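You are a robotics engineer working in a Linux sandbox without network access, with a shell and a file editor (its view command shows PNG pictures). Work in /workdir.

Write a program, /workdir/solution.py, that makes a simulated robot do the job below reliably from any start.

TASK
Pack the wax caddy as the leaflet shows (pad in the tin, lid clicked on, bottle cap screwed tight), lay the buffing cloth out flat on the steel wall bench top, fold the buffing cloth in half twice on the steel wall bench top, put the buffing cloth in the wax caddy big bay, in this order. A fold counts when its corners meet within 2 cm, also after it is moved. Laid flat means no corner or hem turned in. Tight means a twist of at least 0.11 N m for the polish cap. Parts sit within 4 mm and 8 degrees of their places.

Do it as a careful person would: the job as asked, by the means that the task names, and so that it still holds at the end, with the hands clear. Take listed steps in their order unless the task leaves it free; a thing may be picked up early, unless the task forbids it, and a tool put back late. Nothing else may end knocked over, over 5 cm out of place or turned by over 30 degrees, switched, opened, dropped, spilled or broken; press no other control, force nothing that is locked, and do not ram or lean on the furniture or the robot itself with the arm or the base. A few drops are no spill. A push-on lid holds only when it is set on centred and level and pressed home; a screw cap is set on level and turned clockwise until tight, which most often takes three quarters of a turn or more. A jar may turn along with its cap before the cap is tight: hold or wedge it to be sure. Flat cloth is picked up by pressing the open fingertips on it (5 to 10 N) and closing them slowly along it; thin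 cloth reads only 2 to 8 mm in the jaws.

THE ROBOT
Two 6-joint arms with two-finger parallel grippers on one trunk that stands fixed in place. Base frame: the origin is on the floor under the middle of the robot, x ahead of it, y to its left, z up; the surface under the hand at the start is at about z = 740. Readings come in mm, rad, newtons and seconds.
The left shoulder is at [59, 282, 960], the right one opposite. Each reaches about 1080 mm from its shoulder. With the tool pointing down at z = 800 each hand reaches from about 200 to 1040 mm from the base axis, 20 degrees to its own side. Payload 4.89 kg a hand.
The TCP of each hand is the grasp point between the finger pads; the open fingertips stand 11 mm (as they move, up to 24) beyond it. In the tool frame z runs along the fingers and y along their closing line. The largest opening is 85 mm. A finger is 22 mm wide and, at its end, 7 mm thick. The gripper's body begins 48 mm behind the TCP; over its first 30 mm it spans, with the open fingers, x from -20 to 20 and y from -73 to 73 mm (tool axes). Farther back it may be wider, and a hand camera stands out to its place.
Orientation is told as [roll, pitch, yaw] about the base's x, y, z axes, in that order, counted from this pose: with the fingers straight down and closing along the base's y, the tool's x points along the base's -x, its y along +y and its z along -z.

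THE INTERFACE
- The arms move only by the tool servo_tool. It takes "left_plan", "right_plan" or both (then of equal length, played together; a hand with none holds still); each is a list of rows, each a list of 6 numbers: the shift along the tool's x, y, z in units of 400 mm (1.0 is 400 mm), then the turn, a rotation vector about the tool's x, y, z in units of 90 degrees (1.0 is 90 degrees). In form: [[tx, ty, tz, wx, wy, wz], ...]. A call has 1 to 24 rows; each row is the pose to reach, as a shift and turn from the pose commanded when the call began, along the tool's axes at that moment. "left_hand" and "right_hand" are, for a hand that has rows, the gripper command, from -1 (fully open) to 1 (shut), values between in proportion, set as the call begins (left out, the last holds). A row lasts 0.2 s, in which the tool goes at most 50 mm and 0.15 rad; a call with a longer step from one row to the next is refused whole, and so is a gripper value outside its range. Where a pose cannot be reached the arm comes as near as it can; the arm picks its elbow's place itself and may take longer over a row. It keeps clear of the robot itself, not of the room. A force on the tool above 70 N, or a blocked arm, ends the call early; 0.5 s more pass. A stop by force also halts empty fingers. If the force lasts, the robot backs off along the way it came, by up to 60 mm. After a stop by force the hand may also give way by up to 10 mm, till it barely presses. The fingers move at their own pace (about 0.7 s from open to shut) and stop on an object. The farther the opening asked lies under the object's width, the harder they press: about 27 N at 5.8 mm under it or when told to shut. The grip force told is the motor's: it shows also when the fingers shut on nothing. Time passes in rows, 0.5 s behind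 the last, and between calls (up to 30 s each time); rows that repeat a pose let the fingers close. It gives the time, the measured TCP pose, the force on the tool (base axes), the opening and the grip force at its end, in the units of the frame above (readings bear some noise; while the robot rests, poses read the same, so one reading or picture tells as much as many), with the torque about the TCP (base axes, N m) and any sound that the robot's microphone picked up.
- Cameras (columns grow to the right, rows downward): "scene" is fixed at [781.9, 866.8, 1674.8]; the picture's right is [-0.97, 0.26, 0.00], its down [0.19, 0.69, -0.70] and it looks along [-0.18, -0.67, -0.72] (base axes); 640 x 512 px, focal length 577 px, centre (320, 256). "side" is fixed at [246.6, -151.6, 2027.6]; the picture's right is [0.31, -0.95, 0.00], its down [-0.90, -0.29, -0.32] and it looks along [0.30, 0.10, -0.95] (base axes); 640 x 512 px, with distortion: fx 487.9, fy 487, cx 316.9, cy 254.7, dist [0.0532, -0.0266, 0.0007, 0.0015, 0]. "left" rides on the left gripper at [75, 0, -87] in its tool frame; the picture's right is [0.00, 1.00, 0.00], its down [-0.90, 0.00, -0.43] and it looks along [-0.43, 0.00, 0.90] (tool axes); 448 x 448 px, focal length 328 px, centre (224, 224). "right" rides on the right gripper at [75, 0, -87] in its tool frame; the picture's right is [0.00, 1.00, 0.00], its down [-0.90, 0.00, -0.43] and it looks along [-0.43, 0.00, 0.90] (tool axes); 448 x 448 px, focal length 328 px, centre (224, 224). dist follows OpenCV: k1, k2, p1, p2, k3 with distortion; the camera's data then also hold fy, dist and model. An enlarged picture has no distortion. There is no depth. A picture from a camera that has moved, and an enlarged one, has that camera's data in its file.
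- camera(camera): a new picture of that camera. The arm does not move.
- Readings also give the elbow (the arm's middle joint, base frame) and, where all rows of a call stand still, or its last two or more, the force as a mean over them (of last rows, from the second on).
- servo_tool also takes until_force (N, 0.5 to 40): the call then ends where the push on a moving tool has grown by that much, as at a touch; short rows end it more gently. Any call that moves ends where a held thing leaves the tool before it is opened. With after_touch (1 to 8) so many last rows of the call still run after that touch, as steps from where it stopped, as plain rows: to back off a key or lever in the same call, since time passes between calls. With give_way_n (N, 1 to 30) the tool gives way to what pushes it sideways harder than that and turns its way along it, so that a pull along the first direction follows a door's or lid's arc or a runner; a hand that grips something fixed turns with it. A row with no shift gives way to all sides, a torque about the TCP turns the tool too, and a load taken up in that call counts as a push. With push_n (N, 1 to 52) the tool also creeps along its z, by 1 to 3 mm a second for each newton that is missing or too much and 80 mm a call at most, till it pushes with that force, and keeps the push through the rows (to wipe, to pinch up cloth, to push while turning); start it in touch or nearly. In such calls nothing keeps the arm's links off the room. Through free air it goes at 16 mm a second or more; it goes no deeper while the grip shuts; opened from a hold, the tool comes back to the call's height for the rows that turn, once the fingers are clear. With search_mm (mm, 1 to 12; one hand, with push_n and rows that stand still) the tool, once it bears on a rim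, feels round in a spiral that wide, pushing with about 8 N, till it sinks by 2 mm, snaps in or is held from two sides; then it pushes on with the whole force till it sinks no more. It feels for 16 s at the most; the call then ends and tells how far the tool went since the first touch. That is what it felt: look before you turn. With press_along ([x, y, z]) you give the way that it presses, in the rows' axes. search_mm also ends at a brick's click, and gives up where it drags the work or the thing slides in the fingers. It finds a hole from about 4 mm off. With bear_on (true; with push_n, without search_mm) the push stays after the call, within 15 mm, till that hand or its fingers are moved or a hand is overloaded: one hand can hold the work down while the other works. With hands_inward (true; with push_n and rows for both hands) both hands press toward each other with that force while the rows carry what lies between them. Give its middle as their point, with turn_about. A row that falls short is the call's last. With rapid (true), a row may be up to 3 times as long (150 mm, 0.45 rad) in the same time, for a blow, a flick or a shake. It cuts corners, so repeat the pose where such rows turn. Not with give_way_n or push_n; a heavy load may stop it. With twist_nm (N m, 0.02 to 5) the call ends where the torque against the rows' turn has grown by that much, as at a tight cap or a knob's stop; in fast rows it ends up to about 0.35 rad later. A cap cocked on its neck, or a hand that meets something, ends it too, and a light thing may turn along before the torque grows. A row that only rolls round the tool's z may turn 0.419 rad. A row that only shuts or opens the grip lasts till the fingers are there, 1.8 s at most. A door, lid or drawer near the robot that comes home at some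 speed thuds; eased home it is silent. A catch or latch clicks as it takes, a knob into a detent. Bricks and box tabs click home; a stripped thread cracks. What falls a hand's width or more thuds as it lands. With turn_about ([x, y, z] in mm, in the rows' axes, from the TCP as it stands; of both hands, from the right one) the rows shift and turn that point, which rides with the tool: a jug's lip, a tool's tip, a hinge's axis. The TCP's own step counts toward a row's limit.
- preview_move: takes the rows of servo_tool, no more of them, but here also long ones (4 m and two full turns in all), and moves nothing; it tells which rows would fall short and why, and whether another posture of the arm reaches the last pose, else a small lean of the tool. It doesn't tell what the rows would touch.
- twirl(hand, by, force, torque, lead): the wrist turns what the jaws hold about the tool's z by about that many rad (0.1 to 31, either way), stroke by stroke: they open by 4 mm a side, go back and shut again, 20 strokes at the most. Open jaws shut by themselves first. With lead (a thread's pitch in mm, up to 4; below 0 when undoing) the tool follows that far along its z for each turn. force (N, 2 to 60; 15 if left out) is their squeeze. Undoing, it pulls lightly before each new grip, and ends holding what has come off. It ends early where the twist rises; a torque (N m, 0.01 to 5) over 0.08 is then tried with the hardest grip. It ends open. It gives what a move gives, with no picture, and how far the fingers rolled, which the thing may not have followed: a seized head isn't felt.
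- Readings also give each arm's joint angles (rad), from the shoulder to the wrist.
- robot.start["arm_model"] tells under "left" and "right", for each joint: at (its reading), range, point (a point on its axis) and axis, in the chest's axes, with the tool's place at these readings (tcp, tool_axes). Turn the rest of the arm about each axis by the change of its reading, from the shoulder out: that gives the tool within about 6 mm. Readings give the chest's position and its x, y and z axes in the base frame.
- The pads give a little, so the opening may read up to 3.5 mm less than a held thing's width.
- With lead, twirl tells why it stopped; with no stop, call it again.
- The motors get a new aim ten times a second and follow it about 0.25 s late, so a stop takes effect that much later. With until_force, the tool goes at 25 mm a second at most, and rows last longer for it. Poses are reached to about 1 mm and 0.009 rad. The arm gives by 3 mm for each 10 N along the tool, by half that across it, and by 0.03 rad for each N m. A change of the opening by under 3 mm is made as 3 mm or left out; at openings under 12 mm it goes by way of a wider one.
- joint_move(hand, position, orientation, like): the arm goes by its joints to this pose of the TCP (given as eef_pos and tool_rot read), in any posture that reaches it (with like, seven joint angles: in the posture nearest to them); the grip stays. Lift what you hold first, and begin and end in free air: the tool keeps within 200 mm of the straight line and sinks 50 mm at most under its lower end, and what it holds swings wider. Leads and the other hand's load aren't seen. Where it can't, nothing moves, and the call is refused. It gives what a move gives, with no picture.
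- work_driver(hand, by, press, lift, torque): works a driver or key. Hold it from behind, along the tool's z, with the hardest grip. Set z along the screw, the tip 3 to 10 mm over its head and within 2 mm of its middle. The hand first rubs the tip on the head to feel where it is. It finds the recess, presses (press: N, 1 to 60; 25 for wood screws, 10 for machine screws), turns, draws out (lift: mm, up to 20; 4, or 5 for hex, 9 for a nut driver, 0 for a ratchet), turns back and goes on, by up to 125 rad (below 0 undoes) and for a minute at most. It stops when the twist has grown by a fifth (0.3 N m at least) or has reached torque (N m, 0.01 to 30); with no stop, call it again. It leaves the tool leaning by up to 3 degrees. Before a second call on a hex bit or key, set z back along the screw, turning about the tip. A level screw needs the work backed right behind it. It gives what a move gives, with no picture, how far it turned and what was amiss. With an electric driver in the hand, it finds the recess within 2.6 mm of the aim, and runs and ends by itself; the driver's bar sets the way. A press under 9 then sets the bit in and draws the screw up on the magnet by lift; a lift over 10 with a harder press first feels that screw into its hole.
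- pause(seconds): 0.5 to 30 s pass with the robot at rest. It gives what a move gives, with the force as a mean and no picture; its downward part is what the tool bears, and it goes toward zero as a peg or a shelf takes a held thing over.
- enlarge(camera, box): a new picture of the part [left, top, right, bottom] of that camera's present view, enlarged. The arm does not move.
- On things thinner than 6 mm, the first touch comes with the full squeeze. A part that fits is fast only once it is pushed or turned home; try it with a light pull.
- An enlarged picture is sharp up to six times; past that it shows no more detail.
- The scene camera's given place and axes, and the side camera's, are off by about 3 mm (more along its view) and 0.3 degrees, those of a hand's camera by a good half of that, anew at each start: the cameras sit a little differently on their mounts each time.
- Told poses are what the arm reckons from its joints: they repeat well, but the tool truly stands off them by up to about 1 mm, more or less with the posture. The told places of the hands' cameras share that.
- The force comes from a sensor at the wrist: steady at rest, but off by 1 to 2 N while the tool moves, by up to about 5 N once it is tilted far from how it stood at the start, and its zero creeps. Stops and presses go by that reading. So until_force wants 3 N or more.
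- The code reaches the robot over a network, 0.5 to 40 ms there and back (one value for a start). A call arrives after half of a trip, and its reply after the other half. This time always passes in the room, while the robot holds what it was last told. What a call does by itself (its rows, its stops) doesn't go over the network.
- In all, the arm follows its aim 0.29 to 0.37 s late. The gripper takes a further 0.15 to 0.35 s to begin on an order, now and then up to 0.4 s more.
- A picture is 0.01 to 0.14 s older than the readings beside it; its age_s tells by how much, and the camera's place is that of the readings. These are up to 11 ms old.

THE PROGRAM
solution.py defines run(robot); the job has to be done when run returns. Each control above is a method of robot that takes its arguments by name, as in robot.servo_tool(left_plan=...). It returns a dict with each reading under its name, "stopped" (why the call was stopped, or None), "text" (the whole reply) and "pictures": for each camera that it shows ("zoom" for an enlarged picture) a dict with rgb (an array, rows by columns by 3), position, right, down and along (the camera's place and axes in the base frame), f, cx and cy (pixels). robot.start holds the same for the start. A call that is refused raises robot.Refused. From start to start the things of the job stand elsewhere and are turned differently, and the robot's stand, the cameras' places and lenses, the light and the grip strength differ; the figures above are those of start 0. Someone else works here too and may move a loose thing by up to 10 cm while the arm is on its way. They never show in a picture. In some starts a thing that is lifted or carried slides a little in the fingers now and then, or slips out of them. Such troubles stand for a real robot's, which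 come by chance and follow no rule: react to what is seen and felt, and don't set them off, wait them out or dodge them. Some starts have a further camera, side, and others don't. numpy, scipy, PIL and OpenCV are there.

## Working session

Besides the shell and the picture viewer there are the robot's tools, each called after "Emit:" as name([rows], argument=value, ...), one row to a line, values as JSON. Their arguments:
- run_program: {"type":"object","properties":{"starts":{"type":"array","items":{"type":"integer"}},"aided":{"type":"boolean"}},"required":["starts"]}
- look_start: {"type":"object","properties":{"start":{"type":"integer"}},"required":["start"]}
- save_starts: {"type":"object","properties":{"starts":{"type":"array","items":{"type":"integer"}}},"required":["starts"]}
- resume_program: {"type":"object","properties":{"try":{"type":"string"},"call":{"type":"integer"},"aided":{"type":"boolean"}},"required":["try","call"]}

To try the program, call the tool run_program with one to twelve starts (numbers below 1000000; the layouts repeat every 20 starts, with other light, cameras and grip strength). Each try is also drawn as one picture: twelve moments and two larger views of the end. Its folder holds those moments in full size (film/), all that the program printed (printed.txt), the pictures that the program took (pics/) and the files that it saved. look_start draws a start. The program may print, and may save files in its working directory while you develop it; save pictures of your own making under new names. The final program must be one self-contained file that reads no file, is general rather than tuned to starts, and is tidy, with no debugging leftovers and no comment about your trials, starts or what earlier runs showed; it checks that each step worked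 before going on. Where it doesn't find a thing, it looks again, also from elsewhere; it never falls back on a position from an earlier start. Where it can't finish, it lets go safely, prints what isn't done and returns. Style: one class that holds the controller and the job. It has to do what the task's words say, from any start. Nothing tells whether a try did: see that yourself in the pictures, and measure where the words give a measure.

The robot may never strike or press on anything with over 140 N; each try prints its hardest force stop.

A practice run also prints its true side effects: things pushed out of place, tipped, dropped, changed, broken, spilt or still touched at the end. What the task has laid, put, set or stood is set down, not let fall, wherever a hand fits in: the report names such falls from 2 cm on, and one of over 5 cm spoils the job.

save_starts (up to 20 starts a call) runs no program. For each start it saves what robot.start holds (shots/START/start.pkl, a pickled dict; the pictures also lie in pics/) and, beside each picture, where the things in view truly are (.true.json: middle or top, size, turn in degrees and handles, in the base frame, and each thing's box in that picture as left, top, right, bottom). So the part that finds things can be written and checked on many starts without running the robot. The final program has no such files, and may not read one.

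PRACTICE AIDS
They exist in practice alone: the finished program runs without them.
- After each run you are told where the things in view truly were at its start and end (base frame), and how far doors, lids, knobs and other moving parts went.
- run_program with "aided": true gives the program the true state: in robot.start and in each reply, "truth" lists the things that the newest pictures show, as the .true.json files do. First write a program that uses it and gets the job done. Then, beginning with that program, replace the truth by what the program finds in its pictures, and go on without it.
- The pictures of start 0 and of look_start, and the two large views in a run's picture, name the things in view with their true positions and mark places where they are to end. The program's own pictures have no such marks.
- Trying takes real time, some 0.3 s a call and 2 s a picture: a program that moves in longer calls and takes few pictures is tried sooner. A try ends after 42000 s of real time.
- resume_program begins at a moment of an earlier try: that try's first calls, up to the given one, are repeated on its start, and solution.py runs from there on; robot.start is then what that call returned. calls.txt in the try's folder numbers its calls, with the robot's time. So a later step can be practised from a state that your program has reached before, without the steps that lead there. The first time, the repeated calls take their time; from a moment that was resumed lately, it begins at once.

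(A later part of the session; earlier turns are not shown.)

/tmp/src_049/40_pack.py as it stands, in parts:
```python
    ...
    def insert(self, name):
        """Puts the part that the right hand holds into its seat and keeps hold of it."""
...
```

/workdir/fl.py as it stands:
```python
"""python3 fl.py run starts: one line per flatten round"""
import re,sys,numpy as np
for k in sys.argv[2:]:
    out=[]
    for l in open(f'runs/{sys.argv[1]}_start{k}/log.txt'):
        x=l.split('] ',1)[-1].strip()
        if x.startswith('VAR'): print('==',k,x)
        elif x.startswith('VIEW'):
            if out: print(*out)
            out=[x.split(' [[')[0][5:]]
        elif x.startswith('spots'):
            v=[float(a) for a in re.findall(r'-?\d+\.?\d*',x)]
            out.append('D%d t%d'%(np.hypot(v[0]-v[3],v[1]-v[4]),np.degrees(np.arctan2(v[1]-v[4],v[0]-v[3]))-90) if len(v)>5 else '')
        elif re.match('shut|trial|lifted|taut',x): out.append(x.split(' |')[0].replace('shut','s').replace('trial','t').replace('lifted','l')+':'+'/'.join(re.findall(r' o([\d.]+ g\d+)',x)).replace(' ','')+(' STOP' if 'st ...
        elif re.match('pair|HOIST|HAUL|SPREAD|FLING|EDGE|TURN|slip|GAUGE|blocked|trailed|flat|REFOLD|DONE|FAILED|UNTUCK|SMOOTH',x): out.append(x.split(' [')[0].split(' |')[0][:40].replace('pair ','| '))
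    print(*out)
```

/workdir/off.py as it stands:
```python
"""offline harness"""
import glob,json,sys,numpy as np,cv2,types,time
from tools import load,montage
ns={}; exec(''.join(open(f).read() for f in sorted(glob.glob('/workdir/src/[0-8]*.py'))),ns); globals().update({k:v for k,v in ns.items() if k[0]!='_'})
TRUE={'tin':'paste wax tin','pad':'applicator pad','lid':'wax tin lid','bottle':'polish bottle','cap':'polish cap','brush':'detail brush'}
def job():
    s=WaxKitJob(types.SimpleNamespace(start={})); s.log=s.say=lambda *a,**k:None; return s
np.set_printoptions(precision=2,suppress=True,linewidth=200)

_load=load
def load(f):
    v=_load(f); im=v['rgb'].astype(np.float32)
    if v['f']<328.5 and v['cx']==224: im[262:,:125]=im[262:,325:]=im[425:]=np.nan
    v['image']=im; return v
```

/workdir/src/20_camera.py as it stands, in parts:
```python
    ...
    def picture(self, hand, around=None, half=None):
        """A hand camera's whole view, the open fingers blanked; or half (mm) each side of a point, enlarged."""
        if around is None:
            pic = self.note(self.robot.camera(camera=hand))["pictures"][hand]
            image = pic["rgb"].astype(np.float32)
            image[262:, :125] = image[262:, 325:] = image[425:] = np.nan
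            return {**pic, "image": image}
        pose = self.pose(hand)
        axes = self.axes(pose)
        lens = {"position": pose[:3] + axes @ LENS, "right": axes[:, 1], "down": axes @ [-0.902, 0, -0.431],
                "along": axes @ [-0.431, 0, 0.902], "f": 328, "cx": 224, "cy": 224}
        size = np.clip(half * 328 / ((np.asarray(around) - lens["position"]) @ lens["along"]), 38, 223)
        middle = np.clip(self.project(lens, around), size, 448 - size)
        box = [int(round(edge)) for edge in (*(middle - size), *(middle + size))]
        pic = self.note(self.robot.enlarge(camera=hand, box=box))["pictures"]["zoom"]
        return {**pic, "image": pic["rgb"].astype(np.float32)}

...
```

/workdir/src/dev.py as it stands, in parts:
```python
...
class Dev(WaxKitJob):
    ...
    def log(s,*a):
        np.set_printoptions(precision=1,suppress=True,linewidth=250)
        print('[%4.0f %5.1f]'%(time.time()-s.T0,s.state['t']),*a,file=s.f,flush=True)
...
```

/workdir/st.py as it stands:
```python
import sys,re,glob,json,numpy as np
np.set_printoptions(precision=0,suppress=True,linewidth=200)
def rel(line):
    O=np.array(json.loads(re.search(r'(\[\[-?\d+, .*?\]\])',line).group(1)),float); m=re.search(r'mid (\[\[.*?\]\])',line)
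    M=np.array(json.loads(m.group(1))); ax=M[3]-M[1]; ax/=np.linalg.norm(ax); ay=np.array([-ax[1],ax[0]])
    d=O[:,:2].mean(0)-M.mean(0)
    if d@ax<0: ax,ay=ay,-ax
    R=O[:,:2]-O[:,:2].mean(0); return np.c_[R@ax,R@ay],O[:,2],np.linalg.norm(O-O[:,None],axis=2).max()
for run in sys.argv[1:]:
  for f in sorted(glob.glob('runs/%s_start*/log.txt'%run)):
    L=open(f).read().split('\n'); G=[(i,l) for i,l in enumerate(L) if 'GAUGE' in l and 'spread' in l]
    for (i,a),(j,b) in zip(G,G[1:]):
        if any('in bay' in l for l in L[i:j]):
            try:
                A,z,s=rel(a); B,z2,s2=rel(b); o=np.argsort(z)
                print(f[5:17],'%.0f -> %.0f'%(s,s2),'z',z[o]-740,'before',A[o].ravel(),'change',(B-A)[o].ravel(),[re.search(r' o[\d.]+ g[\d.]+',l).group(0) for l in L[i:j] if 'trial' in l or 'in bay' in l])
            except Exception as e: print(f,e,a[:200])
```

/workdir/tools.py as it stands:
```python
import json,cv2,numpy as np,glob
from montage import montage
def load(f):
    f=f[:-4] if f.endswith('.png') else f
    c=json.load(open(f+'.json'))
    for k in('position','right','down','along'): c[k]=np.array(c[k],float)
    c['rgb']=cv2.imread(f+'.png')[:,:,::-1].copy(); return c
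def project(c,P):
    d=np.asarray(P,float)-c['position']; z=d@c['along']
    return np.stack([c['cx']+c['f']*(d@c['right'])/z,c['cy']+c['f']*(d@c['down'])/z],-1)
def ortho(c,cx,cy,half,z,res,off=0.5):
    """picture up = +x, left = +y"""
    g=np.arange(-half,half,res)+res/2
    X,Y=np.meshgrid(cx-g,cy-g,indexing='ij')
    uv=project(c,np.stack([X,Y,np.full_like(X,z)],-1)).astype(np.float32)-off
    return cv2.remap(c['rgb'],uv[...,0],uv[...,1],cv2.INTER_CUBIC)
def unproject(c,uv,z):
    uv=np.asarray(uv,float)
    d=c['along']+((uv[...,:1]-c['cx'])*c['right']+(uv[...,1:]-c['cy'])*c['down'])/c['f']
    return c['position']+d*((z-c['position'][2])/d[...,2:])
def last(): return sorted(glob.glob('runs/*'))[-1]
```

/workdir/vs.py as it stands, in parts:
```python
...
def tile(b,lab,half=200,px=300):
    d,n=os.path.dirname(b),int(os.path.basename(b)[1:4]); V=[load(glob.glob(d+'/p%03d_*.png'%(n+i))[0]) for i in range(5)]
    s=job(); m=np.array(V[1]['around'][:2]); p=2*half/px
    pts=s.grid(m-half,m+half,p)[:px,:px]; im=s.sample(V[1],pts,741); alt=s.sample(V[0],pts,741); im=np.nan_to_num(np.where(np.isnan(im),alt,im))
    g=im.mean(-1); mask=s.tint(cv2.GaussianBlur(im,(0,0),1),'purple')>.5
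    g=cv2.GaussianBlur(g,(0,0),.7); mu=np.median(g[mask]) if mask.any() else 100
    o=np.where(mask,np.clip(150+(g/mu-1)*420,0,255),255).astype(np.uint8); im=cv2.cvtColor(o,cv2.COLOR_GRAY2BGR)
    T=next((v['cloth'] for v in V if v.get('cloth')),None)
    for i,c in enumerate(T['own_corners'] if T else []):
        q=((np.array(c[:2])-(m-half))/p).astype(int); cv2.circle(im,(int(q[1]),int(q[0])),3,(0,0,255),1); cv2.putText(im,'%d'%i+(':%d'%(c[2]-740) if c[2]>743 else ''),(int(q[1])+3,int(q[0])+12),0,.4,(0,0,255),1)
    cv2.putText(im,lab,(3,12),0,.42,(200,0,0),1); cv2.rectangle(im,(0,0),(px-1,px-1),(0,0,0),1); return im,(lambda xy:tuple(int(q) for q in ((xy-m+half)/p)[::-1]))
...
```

```bash
cd /workdir; for k in 93 97 98 99; do echo "== $k"; sed -n '/fold1 laid/,/GRAB/p' runs/051_start$k/log.txt | grep -A1 -E "STRIP|caught|laid|GAUGE" | grep -v "^--\|fold1" | cut -c7-250; done; python3 st.py 051; grep -h "GRAB" runs/051_start{88,89,90,93,94,97,98,99}/log.txt | awk '{printf $NF " "}'
```

```text
== 93
632.4] STRIP heel [384.2 -25.8] near [382.1 124.1] far [681.2 123.4] hinge [681.9 -22.3]
632.4]    true [[682.0, 124.0, 741.0], [383.0, 122.0, 741.0], [381.0, 125.0, 742.0], [676.0, 126.0, 745.0]] 763.0
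646.0] caught | l [388.4, 72.0, 767.7] F[0.8, -1.4, 0.4] o2.5 g44.1 | r [399.8, -23.9, 780.3] F[0.7, 0.7, -0.9] o2.9 g10.3  
646.0]    true [[682.0, 124.0, 741.0], [386.0, 121.0, 741.0], [385.0, 119.0, 754.0], [676.0, 126.0, 745.0]] 774.0
661.2] laid | l [640.7, 96.9, 774.8] F[0.1, -1.1, -1.0] o2.5 g43.8 | r [643.9, 0.7, 774.0] F[0.3, 1.8, -0.5] o2.9 g11.2  
661.2]    true [[646.0, 121.0, 741.0], [629.0, 151.0, 762.0], [633.0, 152.0, 763.0], [641.0, 122.0, 747.0]] 770.0
675.5] GAUGE p210 size [158.3 175.7] spread 34 [[646, 121, 741], [633, 152, 744], [641, 152, 741], [641, 123, 742]] mid [[568.5, 137.2], [506.2, 49.2], [579.8, -25.3], [655.5, 66.0]] diff [-0.1 -0.6]
675.5] GRAB G
== 97
468.3] STRIP heel [382.6 -25.4] near [380.5 123.8] far [676.8 124.5] hinge [681.7 -27.5]
468.3]    true [[678.0, 125.0, 743.0], [680.0, 119.0, 741.0], [383.0, 122.0, 741.0], [382.0, 125.0, 743.0]] 762.0
482.5] caught | l [386.8, 85.7, 767.7] F[-0.3, 0.0, 4.0] o2.6 g42.6 | r [397.9, -24.7, 778.2] F[2.0, 1.0, -0.1] o2.6 g42.7  
482.5]    true [[678.0, 125.0, 743.0], [680.0, 119.0, 741.0], [388.0, 125.0, 749.0], [389.0, 125.0, 761.0]] 771.0
497.8] laid | l [585.2, 101.7, 774.3] F[0.9, -5.1, -3.7] o2.6 g42.9 | r [585.7, -9.6, 774.6] F[1.0, 5.0, 0.7] o2.6 g42.9  
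497.8]    true [[588.0, 126.0, 741.0], [590.0, 120.0, 741.0], [573.0, 143.0, 765.0], [580.0, 141.0, 766.0]] 771.0
512.4] GAUGE p77 size [154.4 169.4] spread 27 [[588, 126, 741], [590, 120, 741], [580, 145, 743], [593, 139, 741]] mid [[518.0, 131.0], [452.2, 41.9], [534.6, -27.2], [601.0, 58.7]] diff [-3.2 -4.6]
512.4] GRAB F
== 98
609.7] STRIP heel [386.8 -21.5] near [390.3 128.4] far [680.3 126.3] hinge [684.5 -18. ]
609.7]    true [[384.0, 126.0, 741.0], [679.0, 127.0, 741.0], [681.0, 124.0, 744.0], [388.0, 129.0, 747.0]] 762.0
623.2] caught | l [395.4, 82.7, 767.6] F[0.8, 0.9, -2.2] o2.4 g33.1 | r [401.8, -19.2, 779.6] F[0.6, 2.0, -0.5] o2.4 g33.3  
623.2]    true [[390.0, 121.0, 742.0], [679.0, 127.0, 741.0], [680.0, 124.0, 744.0], [396.0, 128.0, 757.0]] 773.0
638.4] laid | l [598.7, 106.3, 774.7] F[-0.7, -4.8, 1.6] o2.4 g32.9 | r [601.3, 2.7, 774.5] F[0.0, 6.6, 0.2] o2.4 g33.1  
638.4]    true [[584.0, 154.0, 769.0], [598.0, 130.0, 741.0], [600.0, 128.0, 745.0], [599.0, 154.0, 763.0]] 773.0
652.9] GAUGE p102 size [161.7 172.6] spread 31 [[596, 157, 754], [598, 131, 741], [599, 128, 743], [605, 154, 741]] mid [[527.4, 142.1], [466.4, 55.0], [551.5, -16.8], [617.5, 88.1]] diff [2.2 2.2]
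652.9] GRAB A
== 99
513.1] STRIP heel [385.3 -25.1] near [380.4 122.7] far [683.  125.5] hinge [680.9 -27.9]
513.1]    true [[683.0, 125.0, 745.0], [679.0, 118.0, 741.0], [382.0, 123.0, 741.0], [387.0, 123.0, 747.0]] 762.0
528.0] caught | l [387.3, 85.0, 767.7] F[1.8, -1.4, -0.8] o2.3 g42.9 | r [400.7, -24.9, 778.7] F[0.8, -1.5, -0.3] o2.3 g18.3  
528.0]    true [[681.0, 125.0, 745.0], [677.0, 118.0, 741.0], [387.0, 125.0, 755.0], [397.0, 122.0, 764.0]] 772.0
543.4] laid | l [575.9, 102.2, 775.1] F[-1.2, -0.8, -1.2] o2.3 g42.9 | r [577.3, -8.6, 774.3] F[0.4, 0.0, 0.0] o2.9 g18.4  
543.4]    true [[581.0, 127.0, 744.0], [577.0, 120.0, 741.0], [565.0, 143.0, 766.0], [569.0, 139.0, 764.0]] 772.0
559.3] GAUGE p92 size [154.  169.2] spread 26 [[580, 127, 742], [576, 120, 741], [585, 143, 749], [583, 136, 745]] mid [[517.5, 131.0], [446.9, 43.9], [524.1, -26.5], [598.9, 61.4]] diff [-0.9 -0.6]
559.3] GRAB G
051_start88/ 16 -> 17 z [1. 3. 4. 4.] before [ 1. -7.  2. -3. -7.  6.  4.  4.] change [ 1.  0.  1.  0. -2. -1.  1.  0.] [' o1.6 g29.0', ' o1.6 g28.7']
051_start88/ 17 -> 15 z [1. 4. 4. 5.] before [ 2. -7.  2. -3.  5.  4. -9.  5.] change [ 0.  2. -0.  2. -1. -3.  0. -1.] [' o2.0 g28.7', ' o2.0 g28.9']
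051_start88/ 15 -> 10 z [1. 3. 5. 5.] before [ 2. -5.  2. -1. -9.  4.  4.  1.] change [-1.  5.  1. -1.  3. -1. -2. -3.] [' o4.4 g17.7', ' o4.4 g17.4']
051_start89/ 30 -> 29 z [1. 2. 3. 5.] before [ -5. -15.   6.  14.  -4. -13.   2.  14.] change [ 3.  1. -1.  1.  2.  0. -4. -1.] [' o4.0 g27.7', ' o4.0 g27.9']
051_start89/ 26 -> 13 z [1. 3. 3. 5.] before [ -2. -13.   5.  12.  -2. -12.  -1.  12.] change [ 2.  9.  0. -7.  2.  5. -4. -8.] [' o2.3 g6.9', ' o2.3 g7.1']
051_start90/ 34 -> 32 z [1. 1. 2. 4.] before [ -5. -17.   7.  15.  -3. -14.   1.  16.] change [ 2.  1. -2. -1.  1.  0. -2. -0.] [' o3.2 g5.3', ' o3.2 g5.2']
051_start90/ 32 -> 31 z [1. 2. 2. 5.] before [ -3. -16.   5.  14.  -2. -13.  -1.  16.] change [ 0.  1.  1.  0.  1. -1. -2. -0.] [' o6.0 g19.0', ' o6.0 g18.5']
051_start90/ 31 -> 38 z [1. 2. 3. 5.] before [ -3. -16.   6.  14.  -0. -14.  -3.  15.] change [  7.   0.  -2.   2.   6.  -2. -11.   1.] [' o6.4 g13.1', ' o4.8 g24.7']
051_start93/ 32 -> 32 z [1. 2. 2. 5.] before [  4. -16.   2.  14.  -1. -13.  -6.  15.] change [-0. -0.  1. -1.  0.  1. -1. -0.] [' o4.0 g42.8', ' o4.0 g43.4']
051_start93/ 32 -> 23 z [1. 2. 2. 5.] before [  4. -16.   3.  14.  -0. -13.  -7.  15.] change [  1.  12.   2. -10.   5.   7.  -8.  -9.] [' o2.5 g17.7', ' o2.5 g17.7']
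051_start94/ 20 -> 18 z [ 1.  4. 10. 12.] before [-9.  0. -7.  3.  9. -3.  7. -1.] change [ 2.  2.  2.  3.  1. -1. -5. -5.] [' o2.8 g40.9', ' o2.8 g40.9']
051_start94/ 18 -> 28 z [1. 1. 5. 6.] before [-7.  3.  9. -3. -6.  7.  3. -6.] change [ 2.  8.  0. -8.  2.  7. -4. -6.] [' o2.5 g38.9', ' o2.5 g38.7']
051_start94/ 28 -> 31 z [1. 5. 6. 8.] before [ -5.  10.  -3.  13.  10. -12.  -2. -12.] change [ 2.  4.  1. -0. -1. -3. -1. -0.] [' o4.0 g9.6', ' o4.0 g9.7']
051_start97/ 27 -> 26 z [1. 1. 1. 3.] before [ -0.  -6.   1. -13.   6.   6.  -6.  13.] change [ 0. -0.  1.  1.  0. -0. -1. -0.] [' o5.1 g5.5', ' o5.1 g5.8']
051_start97/ 26 -> 26 z [1. 1. 1. 3.] before [ -0.  -7.   1. -12.   6.   6.  -7.  13.] change [ 0. -0.  1.  1. -1. -0. -0. -0.] [' o3.2 g43.0', ' o3.2 g43.2']
051_start97/ 26 -> 21 z [1. 1. 1. 3.] before [  0.  -7.   2. -11.   5.   5.  -8.  13.] change [ 3.  1.  1.  5. -2. -3. -2. -3.] [' o1.9 g43.0', ' o1.9 g42.7']
051_start98/ 31 -> 28 z [ 1.  1.  3. 14.] before [ -4. -11.   8.  10.  -4. -14.  -0.  15.] change [ 1.  1. -2. -0.  2.  2. -1. -2.] [' o2.0 g32.7', ' o2.0 g33.0']
051_start98/ 28 -> 26 z [ 1.  2.  3. 16.] before [ -3. -10.   6.  10.  -2. -12.  -2.  13.] change [ 2.  2.  1.  1.  2.  1. -5. -5.] [' o2.0 g3.2', ' o2.0 g3.3']
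051_start98/ 26 -> 30 z [ 1.  4.  7. 20.] before [ -1.  -8.   1. -11.   7.  11.  -7.   8.] change [ 2.  0.  3. -1.  3.  0. -8.  0.] [' o4.0 g11.3', ' o3.6 g10.4']
051_start99/ 26 -> 25 z [1. 2. 5. 9.] before [ -6. -11.  -2.  -4.   3.   4.   5.  11.] change [-1.  2. -1.  1.  0. -1.  2. -2.] [' o2.1 g38.1', ' o2.1 g38.6']
051_start99/ 25 -> 29 z [1. 3. 3. 8.] before [-8. -9. -3. -4.  3.  4.  8.  9.] change [-5.  1. -7.  2.  9. -1.  3. -2.] [' o2.9 g16.4', ' o2.9 g16.8']
051_start99/ 29 -> 30 z [1. 1. 3. 5.] before [-13.  -9.  12.   3. -10.  -2.  11.   7.] change [  1.  11.   7.  -7.   3.   4. -11.  -8.] [' o1.6 g42.6', ' o1.6 g42.6']
051_start99/ 30 -> 29 z [ 5.  5.  7. 15.] before [-11.   2.  18.  -4.  -7.   2.   0.  -1.] change [ 0. -2. -1. -0. -1. -1.  1.  3.] [' o2.3 g41.7', ' o2.3 g41.6']
051_start99/ 29 -> 30 z [ 5.  5.  6. 13.] before [-11.   1.  18.  -4.  -8.   1.   2.   2.] change [-1. -0.  0.  1.  0. -1.  0.  0.] [' o3.6 g42.7', ' o3.6 g42.7']
B A F F G B B F A G F B B A F F B G A B F G F B s.log('DONE') 
```

```bash
cd /workdir && cat > st2.py <<'E'
import sys,re,glob,json,numpy as np
np.set_printoptions(precision=0,suppress=True,linewidth=220)
rows={}
for f in sorted(glob.glob('runs/%s_start*/log.txt'%sys.argv[1])):
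    L=open(f).read().split('\n'); idx=[i for i,l in enumerate(L) if 'GRAB' in l]
    if not idx: continue
    get=lambda l:np.array(json.loads(re.search(r'(\[\[-?[\d.]+, .*?\]\])',l).group(1)),float)
    strip=get([L[i+1] for i in range(idx[0]) if 'STRIP' in L[i]][-1])
    far=np.argsort(strip[:,0])[2:]; near=np.argsort(strip[:,0])[:2]
    order=[far[strip[far,2].argmin()],far[strip[far,2].argmax()],near[strip[near,2].argmax()],near[strip[near,2].argmin()]]  # bottom, 2nd, inner top, outer top
    for n,i in enumerate(idx):
        seg=L[i-1:(idx[n+1] if n+1<len(idx) else len(L))]; seg=[l for l in seg if 'GAUGE' in l or ' true ' in l or 'trial' in l or 'in bay' in l]
        if 'GAUGE' not in seg[0]: seg.insert(0,[l for l in L[:i] if 'GAUGE' in l][-1])
        v=L[i].split()[-1]; out=[]; ang=0
        M=np.array(json.loads(re.search(r'mid (\[\[.*?\]\])',seg[0]).group(1))); a0=np.arctan2(*(M[3]-M[1])[::-1])
        for l in seg:
            if 'trial' in l or 'in bay' in l:
                out.append(re.search(r' o[\d.]+ g\d+',l).group(0)); ang=np.pi/2 if 'in bay |' in l else a0; continue
            O=get(l)[order]; a=ang if out else a0
            if 'GAUGE' in l and out:
                M=np.array(json.loads(re.search(r'mid (\[\[.*?\]\])',l).group(1))); a=np.arctan2(*(M[3]-M[1])[::-1])+(np.pi/2 if ang>1.5 else 0)
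            R=(O[1:,:2]-O[0,:2])@np.array([[np.cos(a),-np.sin(a)],[np.sin(a),np.cos(a)]])
            if not out: R0=R; out.append('%2.0f %s'%(np.linalg.norm(O-O[:,None],axis=2).max(),R.ravel()))
            else: out.append(('G%2.0f'%np.linalg.norm(O-O[:,None],axis=2).max() if 'GAUGE' in l else 'd')+str((R-R0).ravel()))
        rows.setdefault(v,[]).append(f[14:16]+'.%d '%n+' '.join(out))
for v in sorted(rows): print(v); print('\n'.join(rows[v]))
E
python3 st2.py 051
```

```text
Traceback (most recent call last):
  File "/workdir/st2.py", line 13, in <module>
    if 'GAUGE' not in seg[0]: seg.insert(0,[l for l in L[:i] if 'GAUGE' in l][-1])
                      ~~~^^^
IndexError: list index out of range
```

```bash
cd /workdir && sed -i "s/if 'GRAB' in l\]/if '] GRAB' in l]/" st2.py && python3 st2.py 051
```

```text
A
88.1 17 [  0.   4.   3.  11. -11.  12.]  o2.0 g28 d[ 0.  0. -0. -4. -0. -3.]  o2.0 g28 d[ 1.  1.  1. -4.  2. -2.] G15[-0.  0. -1. -5. -0. -3.]
90.2 31 [ 2.  1.  9. 30. -0. 31.]  o6.4 g13 d[-1.  1. -0. -2. -4. -3.]  o4.8 g24 d[ -1.  -2.  -5.   1. -14.   3.] G38[ -1.  -2.  -9.   1. -19.   0.]
94.1 18 [ 1.  4. 16. -6.  9. -8.]  o2.5 g38 d[-0. -1.  3. -4.  1. -3.]  o2.5 g38 d[ -0.  -2.   3. -12.  -1. -12.] G28[  0.  -1.  -2. -16.  -6. -14.]
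98.0 31 [ 0. -3. 12. 21.  4. 26.]  o2.0 g32 d[ 1.  1. -0. -2. -1. -4.]  o2.0 g33 d[ 0.  1.  1. -2.  1. -4.] G28[ 1.  1. -3. -1. -3. -3.]
B
88.0 16 [ 0.  4.  3. 11. -8. 13.]  o1.6 g29 d[ 0.  0. -1.  0. -5. -3.]  o1.6 g28 d[-1.  0. -1.  0. -6. -5.] G17[ 0. -0.  0. -0. -3. -2.]
89.2 26 [ 0.  1.  7. 25.  0. 25.]  o2.3 g6 d[ 0.  0.  1. -0. -0. -1.]  o2.3 g7 d[ -0.  -4.  -2. -17.  -5. -16.] G13[  0.  -4.  -2. -17.  -6. -17.]
90.0 34 [ 2.  4. 12. 32.  6. 34.]  o3.2 g5 d[ 1. -1.  1. -2. -0. -2.]  o3.2 g5 d[-0. -1. -1. -3. -1. -2.] G32[-0. -1. -4. -2. -4. -1.]
93.2 32 [ -5.   3.  -1.  30. -11.  30.]  o2.5 g17 d[ 1. -1.  0. -3. -1. -3.]  o2.5 g17 d[  3.  -5.   1. -21. -10. -17.] G23[  4.  -5.   1. -22.  -9. -20.]
94.0 20 [ 2.  3. 18. -3. 16. -1.]  o2.8 g40 d[ 0.  1. -1. -2. -8. -7.]  o2.8 g40 d[-1.  0. -2. -3. -8. -9.] G18[-1.  1. -2. -3. -7. -8.]
97.1 26 [-2.  5.  5. 18. -9. 25.]  o3.2 g43 d[ 0.  0. -0. -1.  1. -0.]  o3.2 g43 d[-1.  0. -3.  0. -3. -2.] G26[-1. -1. -2. -1. -1. -1.]
98.1 28 [ 1. -2.  9. 20.  1. 23.]  o2.0 g3 d[-0. -1.  2. -1. -0. -2.]  o2.0 g3 d[ 0.  0. -2. -1. -8. -8.] G26[ 1. -1. -0. -1. -7. -7.]
99.2 29 [ 3.  7. 24. 12. 24. 16.]  o1.6 g42 d[ 1. -1.  3. -4. -2. -7.]  o1.6 g42 d[  1.  -7.   6. -13. -13. -18.] G30[  1.  -7.   5. -18. -12. -19.]  o2.3 g41 d[ -3.  -3. -22.  18. -26.  -2.]  o2.3 g41 d[  1.  -6.   6.  -9. -12. -12.] G29[  0.  -7.   5. -16. -11. -14.]  o3.6 g42 d[ -2.  -3. -24.  18. -27.  -2.]  o3.6 g42 d[  1.  -7.   6.  -8. -11. -11.] G30[  1.  -7.   6. -15.  -9. -14.]
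F
88.2 15 [ -0.   4.   2.   6. -11.   9.]  o4.4 g17 d[ 1.  0. -0.  1.  1.  3.]  o4.4 g17 d[ 2. -5. -1. -7.  4. -5.] G10[ 2. -6. -1. -8.  4. -6.]
89.0 30 [ 1.  2. 11. 28.  7. 29.]  o4.0 g27 d[-1. -1. -4.  1. -6. -2.]  o4.0 g27 d[-1. -1. -5. -1. -9. -2.] G29[-1. -1. -4. -0. -7. -2.]
90.1 32 [ 2.  3.  8. 30.  3. 32.]  o6.0 g19 d[ 0.  0. -1.  1. -4.  1.]  o6.0 g18 d[-0. -1. -2.  0. -6. -1.] G31[ 1. -1.  0. -0. -3. -1.]
93.1 32 [ -5.   2.  -2.  30. -10.  30.]  o4.0 g42 d[ 0.  0. -1.  1. -3.  0.]  o4.0 g43 d[-0. -1. -5. -1. -6. -3.] G32[ 0.  1.  1. -0. -1. -0.]
94.2 28 [  1.   3.  14. -22.   3. -22.]  o4.0 g9 d[-0. -1.  0. -1.  0.  0.]  o4.0 g9 d[-1. -4. -2. -7. -3. -4.] G31[-1. -4. -3. -7. -3. -4.]
97.0 27 [-1.  6.  5. 19. -7. 26.]  o5.1 g5 d[-0. -1. -0. -1. -1. -1.]  o5.1 g5 d[-0. -1.  0.  0. -1. -1.] G26[-0. -1. -0. -1. -2. -1.]
98.2 26 [ 2. -3.  9. 19. -6. 16.]  o4.0 g11 d[ 0.  1. -3.  1. -2.  0.]  o3.6 g10 d[ 0. -2.  2. -2. -7.  2.] G30[  1.  -1.   0.   0. -10.   0.]
99.1 25 [ 5.  5. 11. 13. 15. 18.]  o2.9 g16 d[-1.  0. -2.  0. -2.  0.]  o2.9 g16 d[-2.  0. 14. -3.  9. -4.] G29[-2.  1. 14. -1.  8. -3.]
G
89.1 29 [ 0.  1.  7. 28. -0. 27.]  o0.0 g22 G26[ 0. -0. -1. -3.  1. -2.]
93.0 34 [-5.  3. -2. 31. -9. 32.]  o0.0 g27 G32[-0. -0. -1. -1. -1. -2.]
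97.2 26 [ -2.   4.   3.  17. -10.  24.]  o1.9 g43 d[1. 1. 0. 1. 0. 0.]  o1.9 g42 d[ 2. -4. -1. -7. -0. -6.] G21[ 2. -4. -3. -8. -2. -8.]
99.0 26 [ 5.  6.  9. 15. 12. 22.]  o2.1 g38 d[ 0.  0. -1. -1. -0. -1.]  o2.1 g38 d[-1.  0.  2. -2.  4. -4.] G25[-0. -1.  2. -2.  4. -4.]
```

```bash
cd /workdir; cat vs.py; cat > ear.py <<'E'
"""python3 ear.py run k:p:corner ... -> close plan views of own corner from the 5 views starting at picture p"""
import sys,glob,json,numpy as np,cv2
from off import load
run=sys.argv[1]; rows=[]
def proj(pic,P):
    r=P-np.array(pic['position']); d=r@np.array(pic['along'])
    return np.stack([pic['cx']+pic['f']*(r@np.array(pic['right']))/d,pic['cy']+pic['f']*(r@np.array(pic['down']))/d],-1)-.5
for a in sys.argv[2:]:
    k,p,c=map(int,a.split(':')); tiles=[]
    fs=[glob.glob(f'runs/{run}_start{k}/p{p+i:03d}_*.json')[0] for i in range(5)]
    O=None
    for f in fs:
        d=json.load(open(f))
        if d.get('cloth'): O=np.array(d['cloth']['own_corners'])
    C=O[c]; m=O[:,:2].mean(0); ctr=C[:2]+25*(m-C[:2])/np.linalg.norm(m-C[:2])
    for f in fs:
        d=json.load(open(f)); im=cv2.imread(f[:-4]+'png')
        g=np.mgrid[70:-70:-.5,70:-70:-.5]; P=np.stack([g[0]+ctr[0],g[1]+ctr[1],np.full(g[0].shape,742.)],-1)
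        t=cv2.remap(im,proj(d,P).astype(np.float32),None,cv2.INTER_CUBIC); t=np.clip(t*1.35,0,255).astype(np.uint8)
        cv2.circle(t,(int((70-(C[1]-ctr[1]))*2),int((70-(C[0]-ctr[0]))*2)),3,(0,255,0),1); cv2.putText(t,a+' z%d'%(C[2]-740),(3,14),0,.5,(0,255,255),1); tiles.append(t)
    rows.append(np.hstack(tiles))
cv2.imwrite('m1.png',np.vstack(rows))
E
python3 ear.py 051 95:86:3 95:91:3 96:81:3 96:86:3 98:71:0 92:106:3
```

```text
"""python3 vs.py run start[:first[:last[:step]]] ... : plan views of the cloth at each VIEW"""
from off import *
import re,os
def tile(b,lab,half=200,px=300):
    d,n=os.path.dirname(b),int(os.path.basename(b)[1:4]); V=[load(glob.glob(d+'/p%03d_*.png'%(n+i))[0]) for i in range(5)]
    s=job(); m=np.array(V[1]['around'][:2]); p=2*half/px
    pts=s.grid(m-half,m+half,p)[:px,:px]; im=s.sample(V[1],pts,741); alt=s.sample(V[0],pts,741); im=np.nan_to_num(np.where(np.isnan(im),alt,im))
    g=im.mean(-1); mask=s.tint(cv2.GaussianBlur(im,(0,0),1),'purple')>.5
    g=cv2.GaussianBlur(g,(0,0),.7); mu=np.median(g[mask]) if mask.any() else 100
    o=np.where(mask,np.clip(150+(g/mu-1)*420,0,255),255).astype(np.uint8); im=cv2.cvtColor(o,cv2.COLOR_GRAY2BGR)
    T=next((v['cloth'] for v in V if v.get('cloth')),None)
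    for i,c in enumerate(T['own_corners'] if T else []):
        q=((np.array(c[:2])-(m-half))/p).astype(int); cv2.circle(im,(int(q[1]),int(q[0])),3,(0,0,255),1); cv2.putText(im,'%d'%i+(':%d'%(c[2]-740) if c[2]>743 else ''),(int(q[1])+3,int(q[0])+12),0,.4,(0,0,255),1)
    cv2.putText(im,lab,(3,12),0,.42,(200,0,0),1); cv2.rectangle(im,(0,0),(px-1,px-1),(0,0,0),1); return im,(lambda xy:tuple(int(q) for q in ((xy-m+half)/p)[::-1]))
def sheet(ims,cols=6):
    while len(ims)%cols: ims.append(ims[0]*0)
    cv2.imwrite('m1.png',np.vstack([np.hstack(ims[i:i+cols]) for i in range(0,len(ims),cols)]))
if __name__=='__main__':
    ims=[]
    for a in sys.argv[2:]:
        k,*sl=a.split(':'); d=f'runs/{sys.argv[1]}_start{k}'; L=open(d+'/log.txt').read().split('\n'); V=[]
        for i,l in enumerate(L):
            m=re.search(r'VIEW p(\d+) ([\d.]+)',l)
            if m:
                R='HOIST|FLING|EDGE|TURN|HAUL|GAUGE|FLIP'; rest=[]
                for x in L[i+1:]:
                    if 'VIEW' in x: break
                    rest.append(x)
                act=next((re.search(R,x).group(0) for x in rest if re.search(R,x)),'')
                sp=next(([float(a) for a in re.findall(r'-?\d+\.?\d*',x.split('spots')[1])] for x in rest if 'spots' in x),[])
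                V.append((glob.glob(d+'/p%03d_*.png'%int(m.group(1)))[0],f'{k}/{len(V)} {m.group(2)} then {act}',sp))
        for b,lab,sp in V[slice(*[int(x) if x else None for x in sl]) if sl else slice(None)]:
            im,px=tile(b,lab)
            for j in range(0,len(sp),3):
                for sg in (-1,1): cv2.line(im,*[px(np.array(sp[j:j+2])+job().turned([e,sg*21],np.radians(sp[j+2]))) for e in (-11,11)],(255,0,0) if j==0 else (0,160,255),2)
            ims.append(im)
    sheet(ims)
```

View /workdir/m1.png

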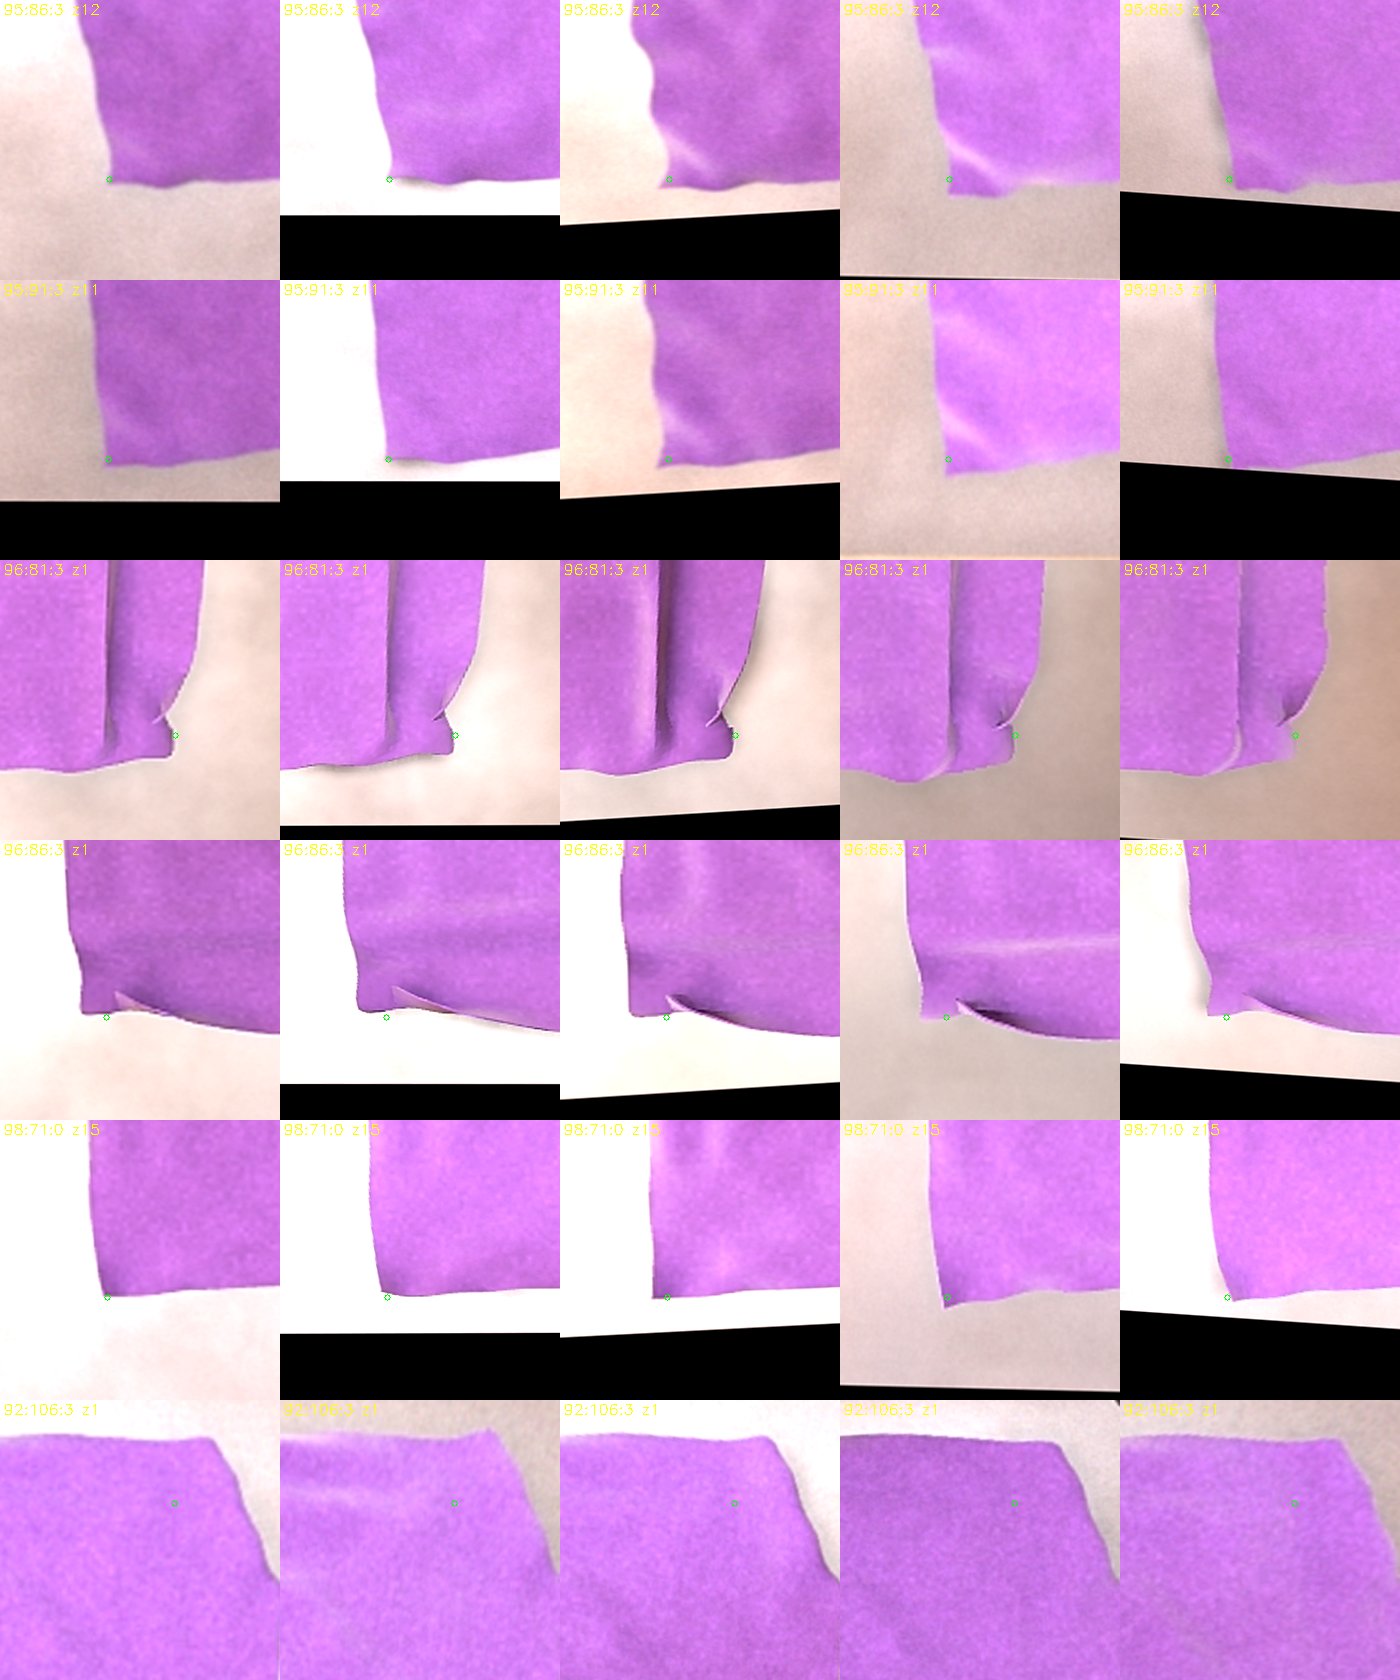

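```bash
cd /workdir && python3 vs.py 051 91:0:6 92:0:6 95:0:6 96:0:6 98:0:6; python3 fl.py 051 91 95 96 | cut -c1-250
```

```text
== 91 VAR 5.0 6 FBG
p41 0.294 0.3 794.0 0.3T3 1.1 5.2T1 8.5 9.4 | 3.8 -1 SPREAD D157 t-17 s:2.4g20/2.0g21 t:2.4g20/2.0g21 t:2.4g20/2.0g20 l:2.4g20/2.0g20 taut 120:2.4g20/2.0g20 STOP FLING
p46 0.457 0.47 778.0 0.4T0 4.3T2 6.7 8.8 9.4 | 9.5 -1 SPREAD D229 t47 s:2.8g8/6.4g10 t:2.8g8/3.6g20
p51 0.425 0.43 777.0 0.4T0 4.9T2 5.8T3 6.0 6.3 | 9.7 1 SPREAD D228 t55 s:1.6g6/4.8g4 t:1.2g7/4.4g4
p56 0.401 0.41 779.0 1.3T0 4.6 4.6 4.6T2 5.6T3 | 10.6 1 SPREAD D197 t47 s:2.4g8/10.0g18 t:2.4g9/3.6g20
p61 0.386 0.4 779.0 0.9T0 4.8 5.8T3 6.0T2 6.2 | 16.5 -1 HOIST  s:2.8g5 t:2.8g4 t:2.8g4 trailed
p66 0.259 0.27 808.0 1.3T1 2.8T0 3.4 3.8T2 9.1 | 8.7 -1 SPREAD D208 t-47 s:2.8g6/3.2g4 t:2.0g4/2.8g3 t:2.0g4/2.8g4 l:2.0g3/2.8g4 taut 254:2.0g4/2.8g3 STOP FLING
p71 0.228 0.24 786.0 4.4T0 4.4 4.6 4.7 5.9 | 11.9 1 SPREAD D164 t2 s:3.6g7/2.0g21 t:3.2g5/2.0g21 t:3.2g5/2.0g20 l:3.2g5/2.0g20 taut 244:2.4g20/2.0g20 STOP FLING
p76 0.351 0.37 784.0 1.2T3 2.8T0 2.8 3.0 3.0 | 5.0 -1 SPREAD D167 t23 s:3.2g21/4.0g4 t:3.2g20/1.2g20
p81 0.350 0.36 783.0 1.5T3 1.9T0 2.6 2.7 4.3 | 8.4 -1 SPREAD D176 t11 s:2.0g20/2.0g20 t:2.0g21/2.0g21 t:2.0g20/2.0g20 l:2.0g20/2.0g21 taut 186:2.0g20/2.0g20 STOP FLING
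p86 0.350 0.37 783.0 4.2 4.9 5.1T0 5.2 6.7 | 12.3 1 SPREAD D183 t-42 s:3.6g5/2.4g21 t:2.8g3/2.4g20 t:2.8g3/2.4g20 l:2.8g4/2.4g20 taut 214:2.4g10/2.4g20 STOP FLING
p91 0.852 0.85 766.0 1.1T0 1.2T3 5.8 6.5T1 7.2 HAUL
p96 0.928 0.93 762.0 1.2T3 1.6T0 5.1 7.1T1 flat? side 272 dent 5 | 4.9 -1 SPREAD D220 t-265 s:4.4g2/2.8g6 t:2.4g20/2.8g5 t:2.4g20/2.8g5 l:2.4g20/2.8g5 taut 213:2.4g21/2.8g5 STOP EDGE
p101 0.938 0.94 760.0 1.5T0 3.4T2 3.5 4.2 5.9T1 flat? side 267 dent 2 HAUL FAILED Unfinished('the cloth could not b
== 95 VAR 5.0 6 FGB
p41 0.342 0.34 794.0 0.4T3 5.9 6.6T1 6.7 7.3 | 34.9 1 HOIST  s:2.4g21 t:2.4g21 t:2.4g21 trailed
p46 0.308 0.31 790.0 1.4T3 4.8 7.9 | 7.4 -1 SPREAD D187 t-31 s:2.4g21/1.5g21 t:2.0g22/1.5g21 t:2.0g21/1.5g22 l:2.0g21/1.5g22 taut 249:2.0g21/1.5g22 STOP FLING
p51 0.479 0.47 780.0 0.3T2 1.1T3 2.3 4.5 7.7 | 5.9 -1 SPREAD D208 t3 s:3.6g4/4.3g5 t:3.2g3/4.1g5
p56 0.476 0.47 779.0 0.3T2 2.4 3.8 6.4 6.8T3 | 5.5 -1 SPREAD D196 t48 s:5.2g2/4.8g4 t:2.4g22/4.3g4
p61 0.448 0.45 778.0 0.7T2 2.8 3.8 5.8 6.9 | 11.8 -1 SPREAD D195 t48 s:3.6g3/4.1g21 t:2.4g21/3.6g21
p66 0.440 0.44 781.0 0.8T2 2.8 3.2 5.3 6.3 | 9.1 1 SPREAD D192 t-22 s:6.4g17/2.4g21 t:5.2g15/2.4g21 t:5.2g14/2.4g22 l:4.8g13/2.4g22 taut 222:4.8g14/2.4g21 STOP FLING
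p71 0.380 0.38 784.0 1.2T1 1.8 2.1T0 5.7T3 5.9 | 4.3 -1 SPREAD D211 t10 s:3.2g7/2.4g7 t:3.2g7/2.4g6 t:3.2g7/2.4g7 l:2.8g7/2.4g7 taut 357:3.2g7/2.8g7 STOP FLING
p76 0.401 0.4 768.0 0.4T2 4.7 4.9T3 5.7 9.0T1 | 7.6 1 SPREAD D176 t-36 s:4.8g2/2.8g6 t:2.4g22/2.8g7 t:2.4g21/2.8g7 l:2.4g21/2.8g6 taut 212:2.4g21/2.8g6 STOP FLING
p81 0.782 0.78 770.0 0.7T2 1.1T0 1.2T1 3.9T3 5.1 HAUL
p86 0.975 0.96 753.0 1.1T0 1.1T2 1.2T1 4.1T3 flat? side 281 dent 2
p91 0.953 0.94 751.0 1.0T1 1.0T0 1.0T2 2.8T3 flat? side 286 dent 2
p96 0.938 0.93 751.0 0.7T1 1.0T2 1.0T0 2.5T3 flat? side 285 dent 4 HAUL
p101 0.939 0.93 751.0 0.9T1 0.9T2 1.1T0 2.7T3 flat? side 284 dent 5 | 2.1 -1 SPREAD D226 t10 s:2.8g8/2.8g8 t:2.8g7/2.8g8 t:2.8g7/2.8g8 l:2.8g7/2.8g8 taut 213:2.8g7/2.8g8 STOP EDGE FAILED Unfinished('the cloth could not b
== 96 VAR 7.5 3 BFA
p41 0.302 0.31 802.0 1.0T3 4.6T0 6.0 7.0T1 7.8 | 58.1 -1 HOIST  s:2.8g6 t:2.8g6 t:2.8g6 trailed
p46 0.303 0.32 790.0 0.5T3 0.7T1 4.3 5.0 | 5.9 -1 SPREAD D260 t-43 s:2.8g20/3.6g8 t:2.8g21/3.6g8
p51 0.287 0.3 790.0 0.5T1 1.2T3 4.8 5.1 5.2 | 5.7 1 SPREAD D216 t-43 s:3.6g5/3.2g20 t:3.6g5/3.2g21
p56 0.281 0.29 792.0 0.6T3 1.3T1 4.1 4.5 5.9T0 | 9.4 -1 SPREAD D225 t-45 s:2.8g9/8.0g19 t:2.8g8/3.2g9 t:2.8g8/3.2g9 l:2.8g8/3.2g9 taut 326:2.8g9/2.8g21 STOP FLING
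p61 0.395 0.41 785.0 1.4 1.5T1 1.9T2 3.7 4.9 | 3.8 1 SPREAD D185 t-30 s:4.0g6/2.8g6 t:3.2g5/2.4g6 t:3.2g5/2.4g6 l:3.2g5/2.4g6 taut 186:3.2g4/2.8g6 STOP FLING
p66 0.746 0.76 768.0 0.4T2 1.4T1 3.8 5.2 5.3 | 2.2 -1 SPREAD D226 t-78 s:3.6g6/2.8g5 t:2.8g3/2.8g5 t:2.8g4/2.8g5 l:2.8g3/2.8g5 taut 214:2.8g4/2.8g5 STOP FLING
p71 0.870 0.88 757.0 0.5T0 1.3T1 1.8T2 5.5 7.2 HAUL
p76 0.891 0.9 756.0 0.3T0 1.2T1 1.7T2 1.8 HAUL
p81 0.942 0.95 754.0 0.4T0 1.3T2 1.6T1 3.2 flat? side 263 dent 3 | 2.8 -1 SPREAD D231 t-269 s:2.8g6/4.0g4 t:2.4g5/3.2g2 t:2.4g5/3.2g2 l:2.0g4/2.8g2 taut 215:2.4g5/3.2g2 STOP EDGE
p86 0.952 0.96 755.0 1.0T2 1.3T0 1.5T1 4.5 flat? side 273 dent 1
p91 0.919 0.92 755.0 1.1T0 1.2T2 1.4T1 3.5 flat? side 270 dent 3 HAUL
p96 0.940 0.95 755.0 0.6T2 0.9T0 1.1T1 3.6 flat? side 275 dent 1 HAUL
p101 0.946 0.97 755.0 0.8T2 0.8T0 1.6T1 3.5 flat? side 276 dent 2 | 3.2 -1 SPREAD D233 t-88 s:2.4g20/2.4g20 t:2.4g21/2.4g20 t:2.4g19/2.4g21 l:2.4g21/2.4g20 taut 213:2.4g20/2.4g20 STOP EDGE FAILED Unfinished('the cloth could not b
```

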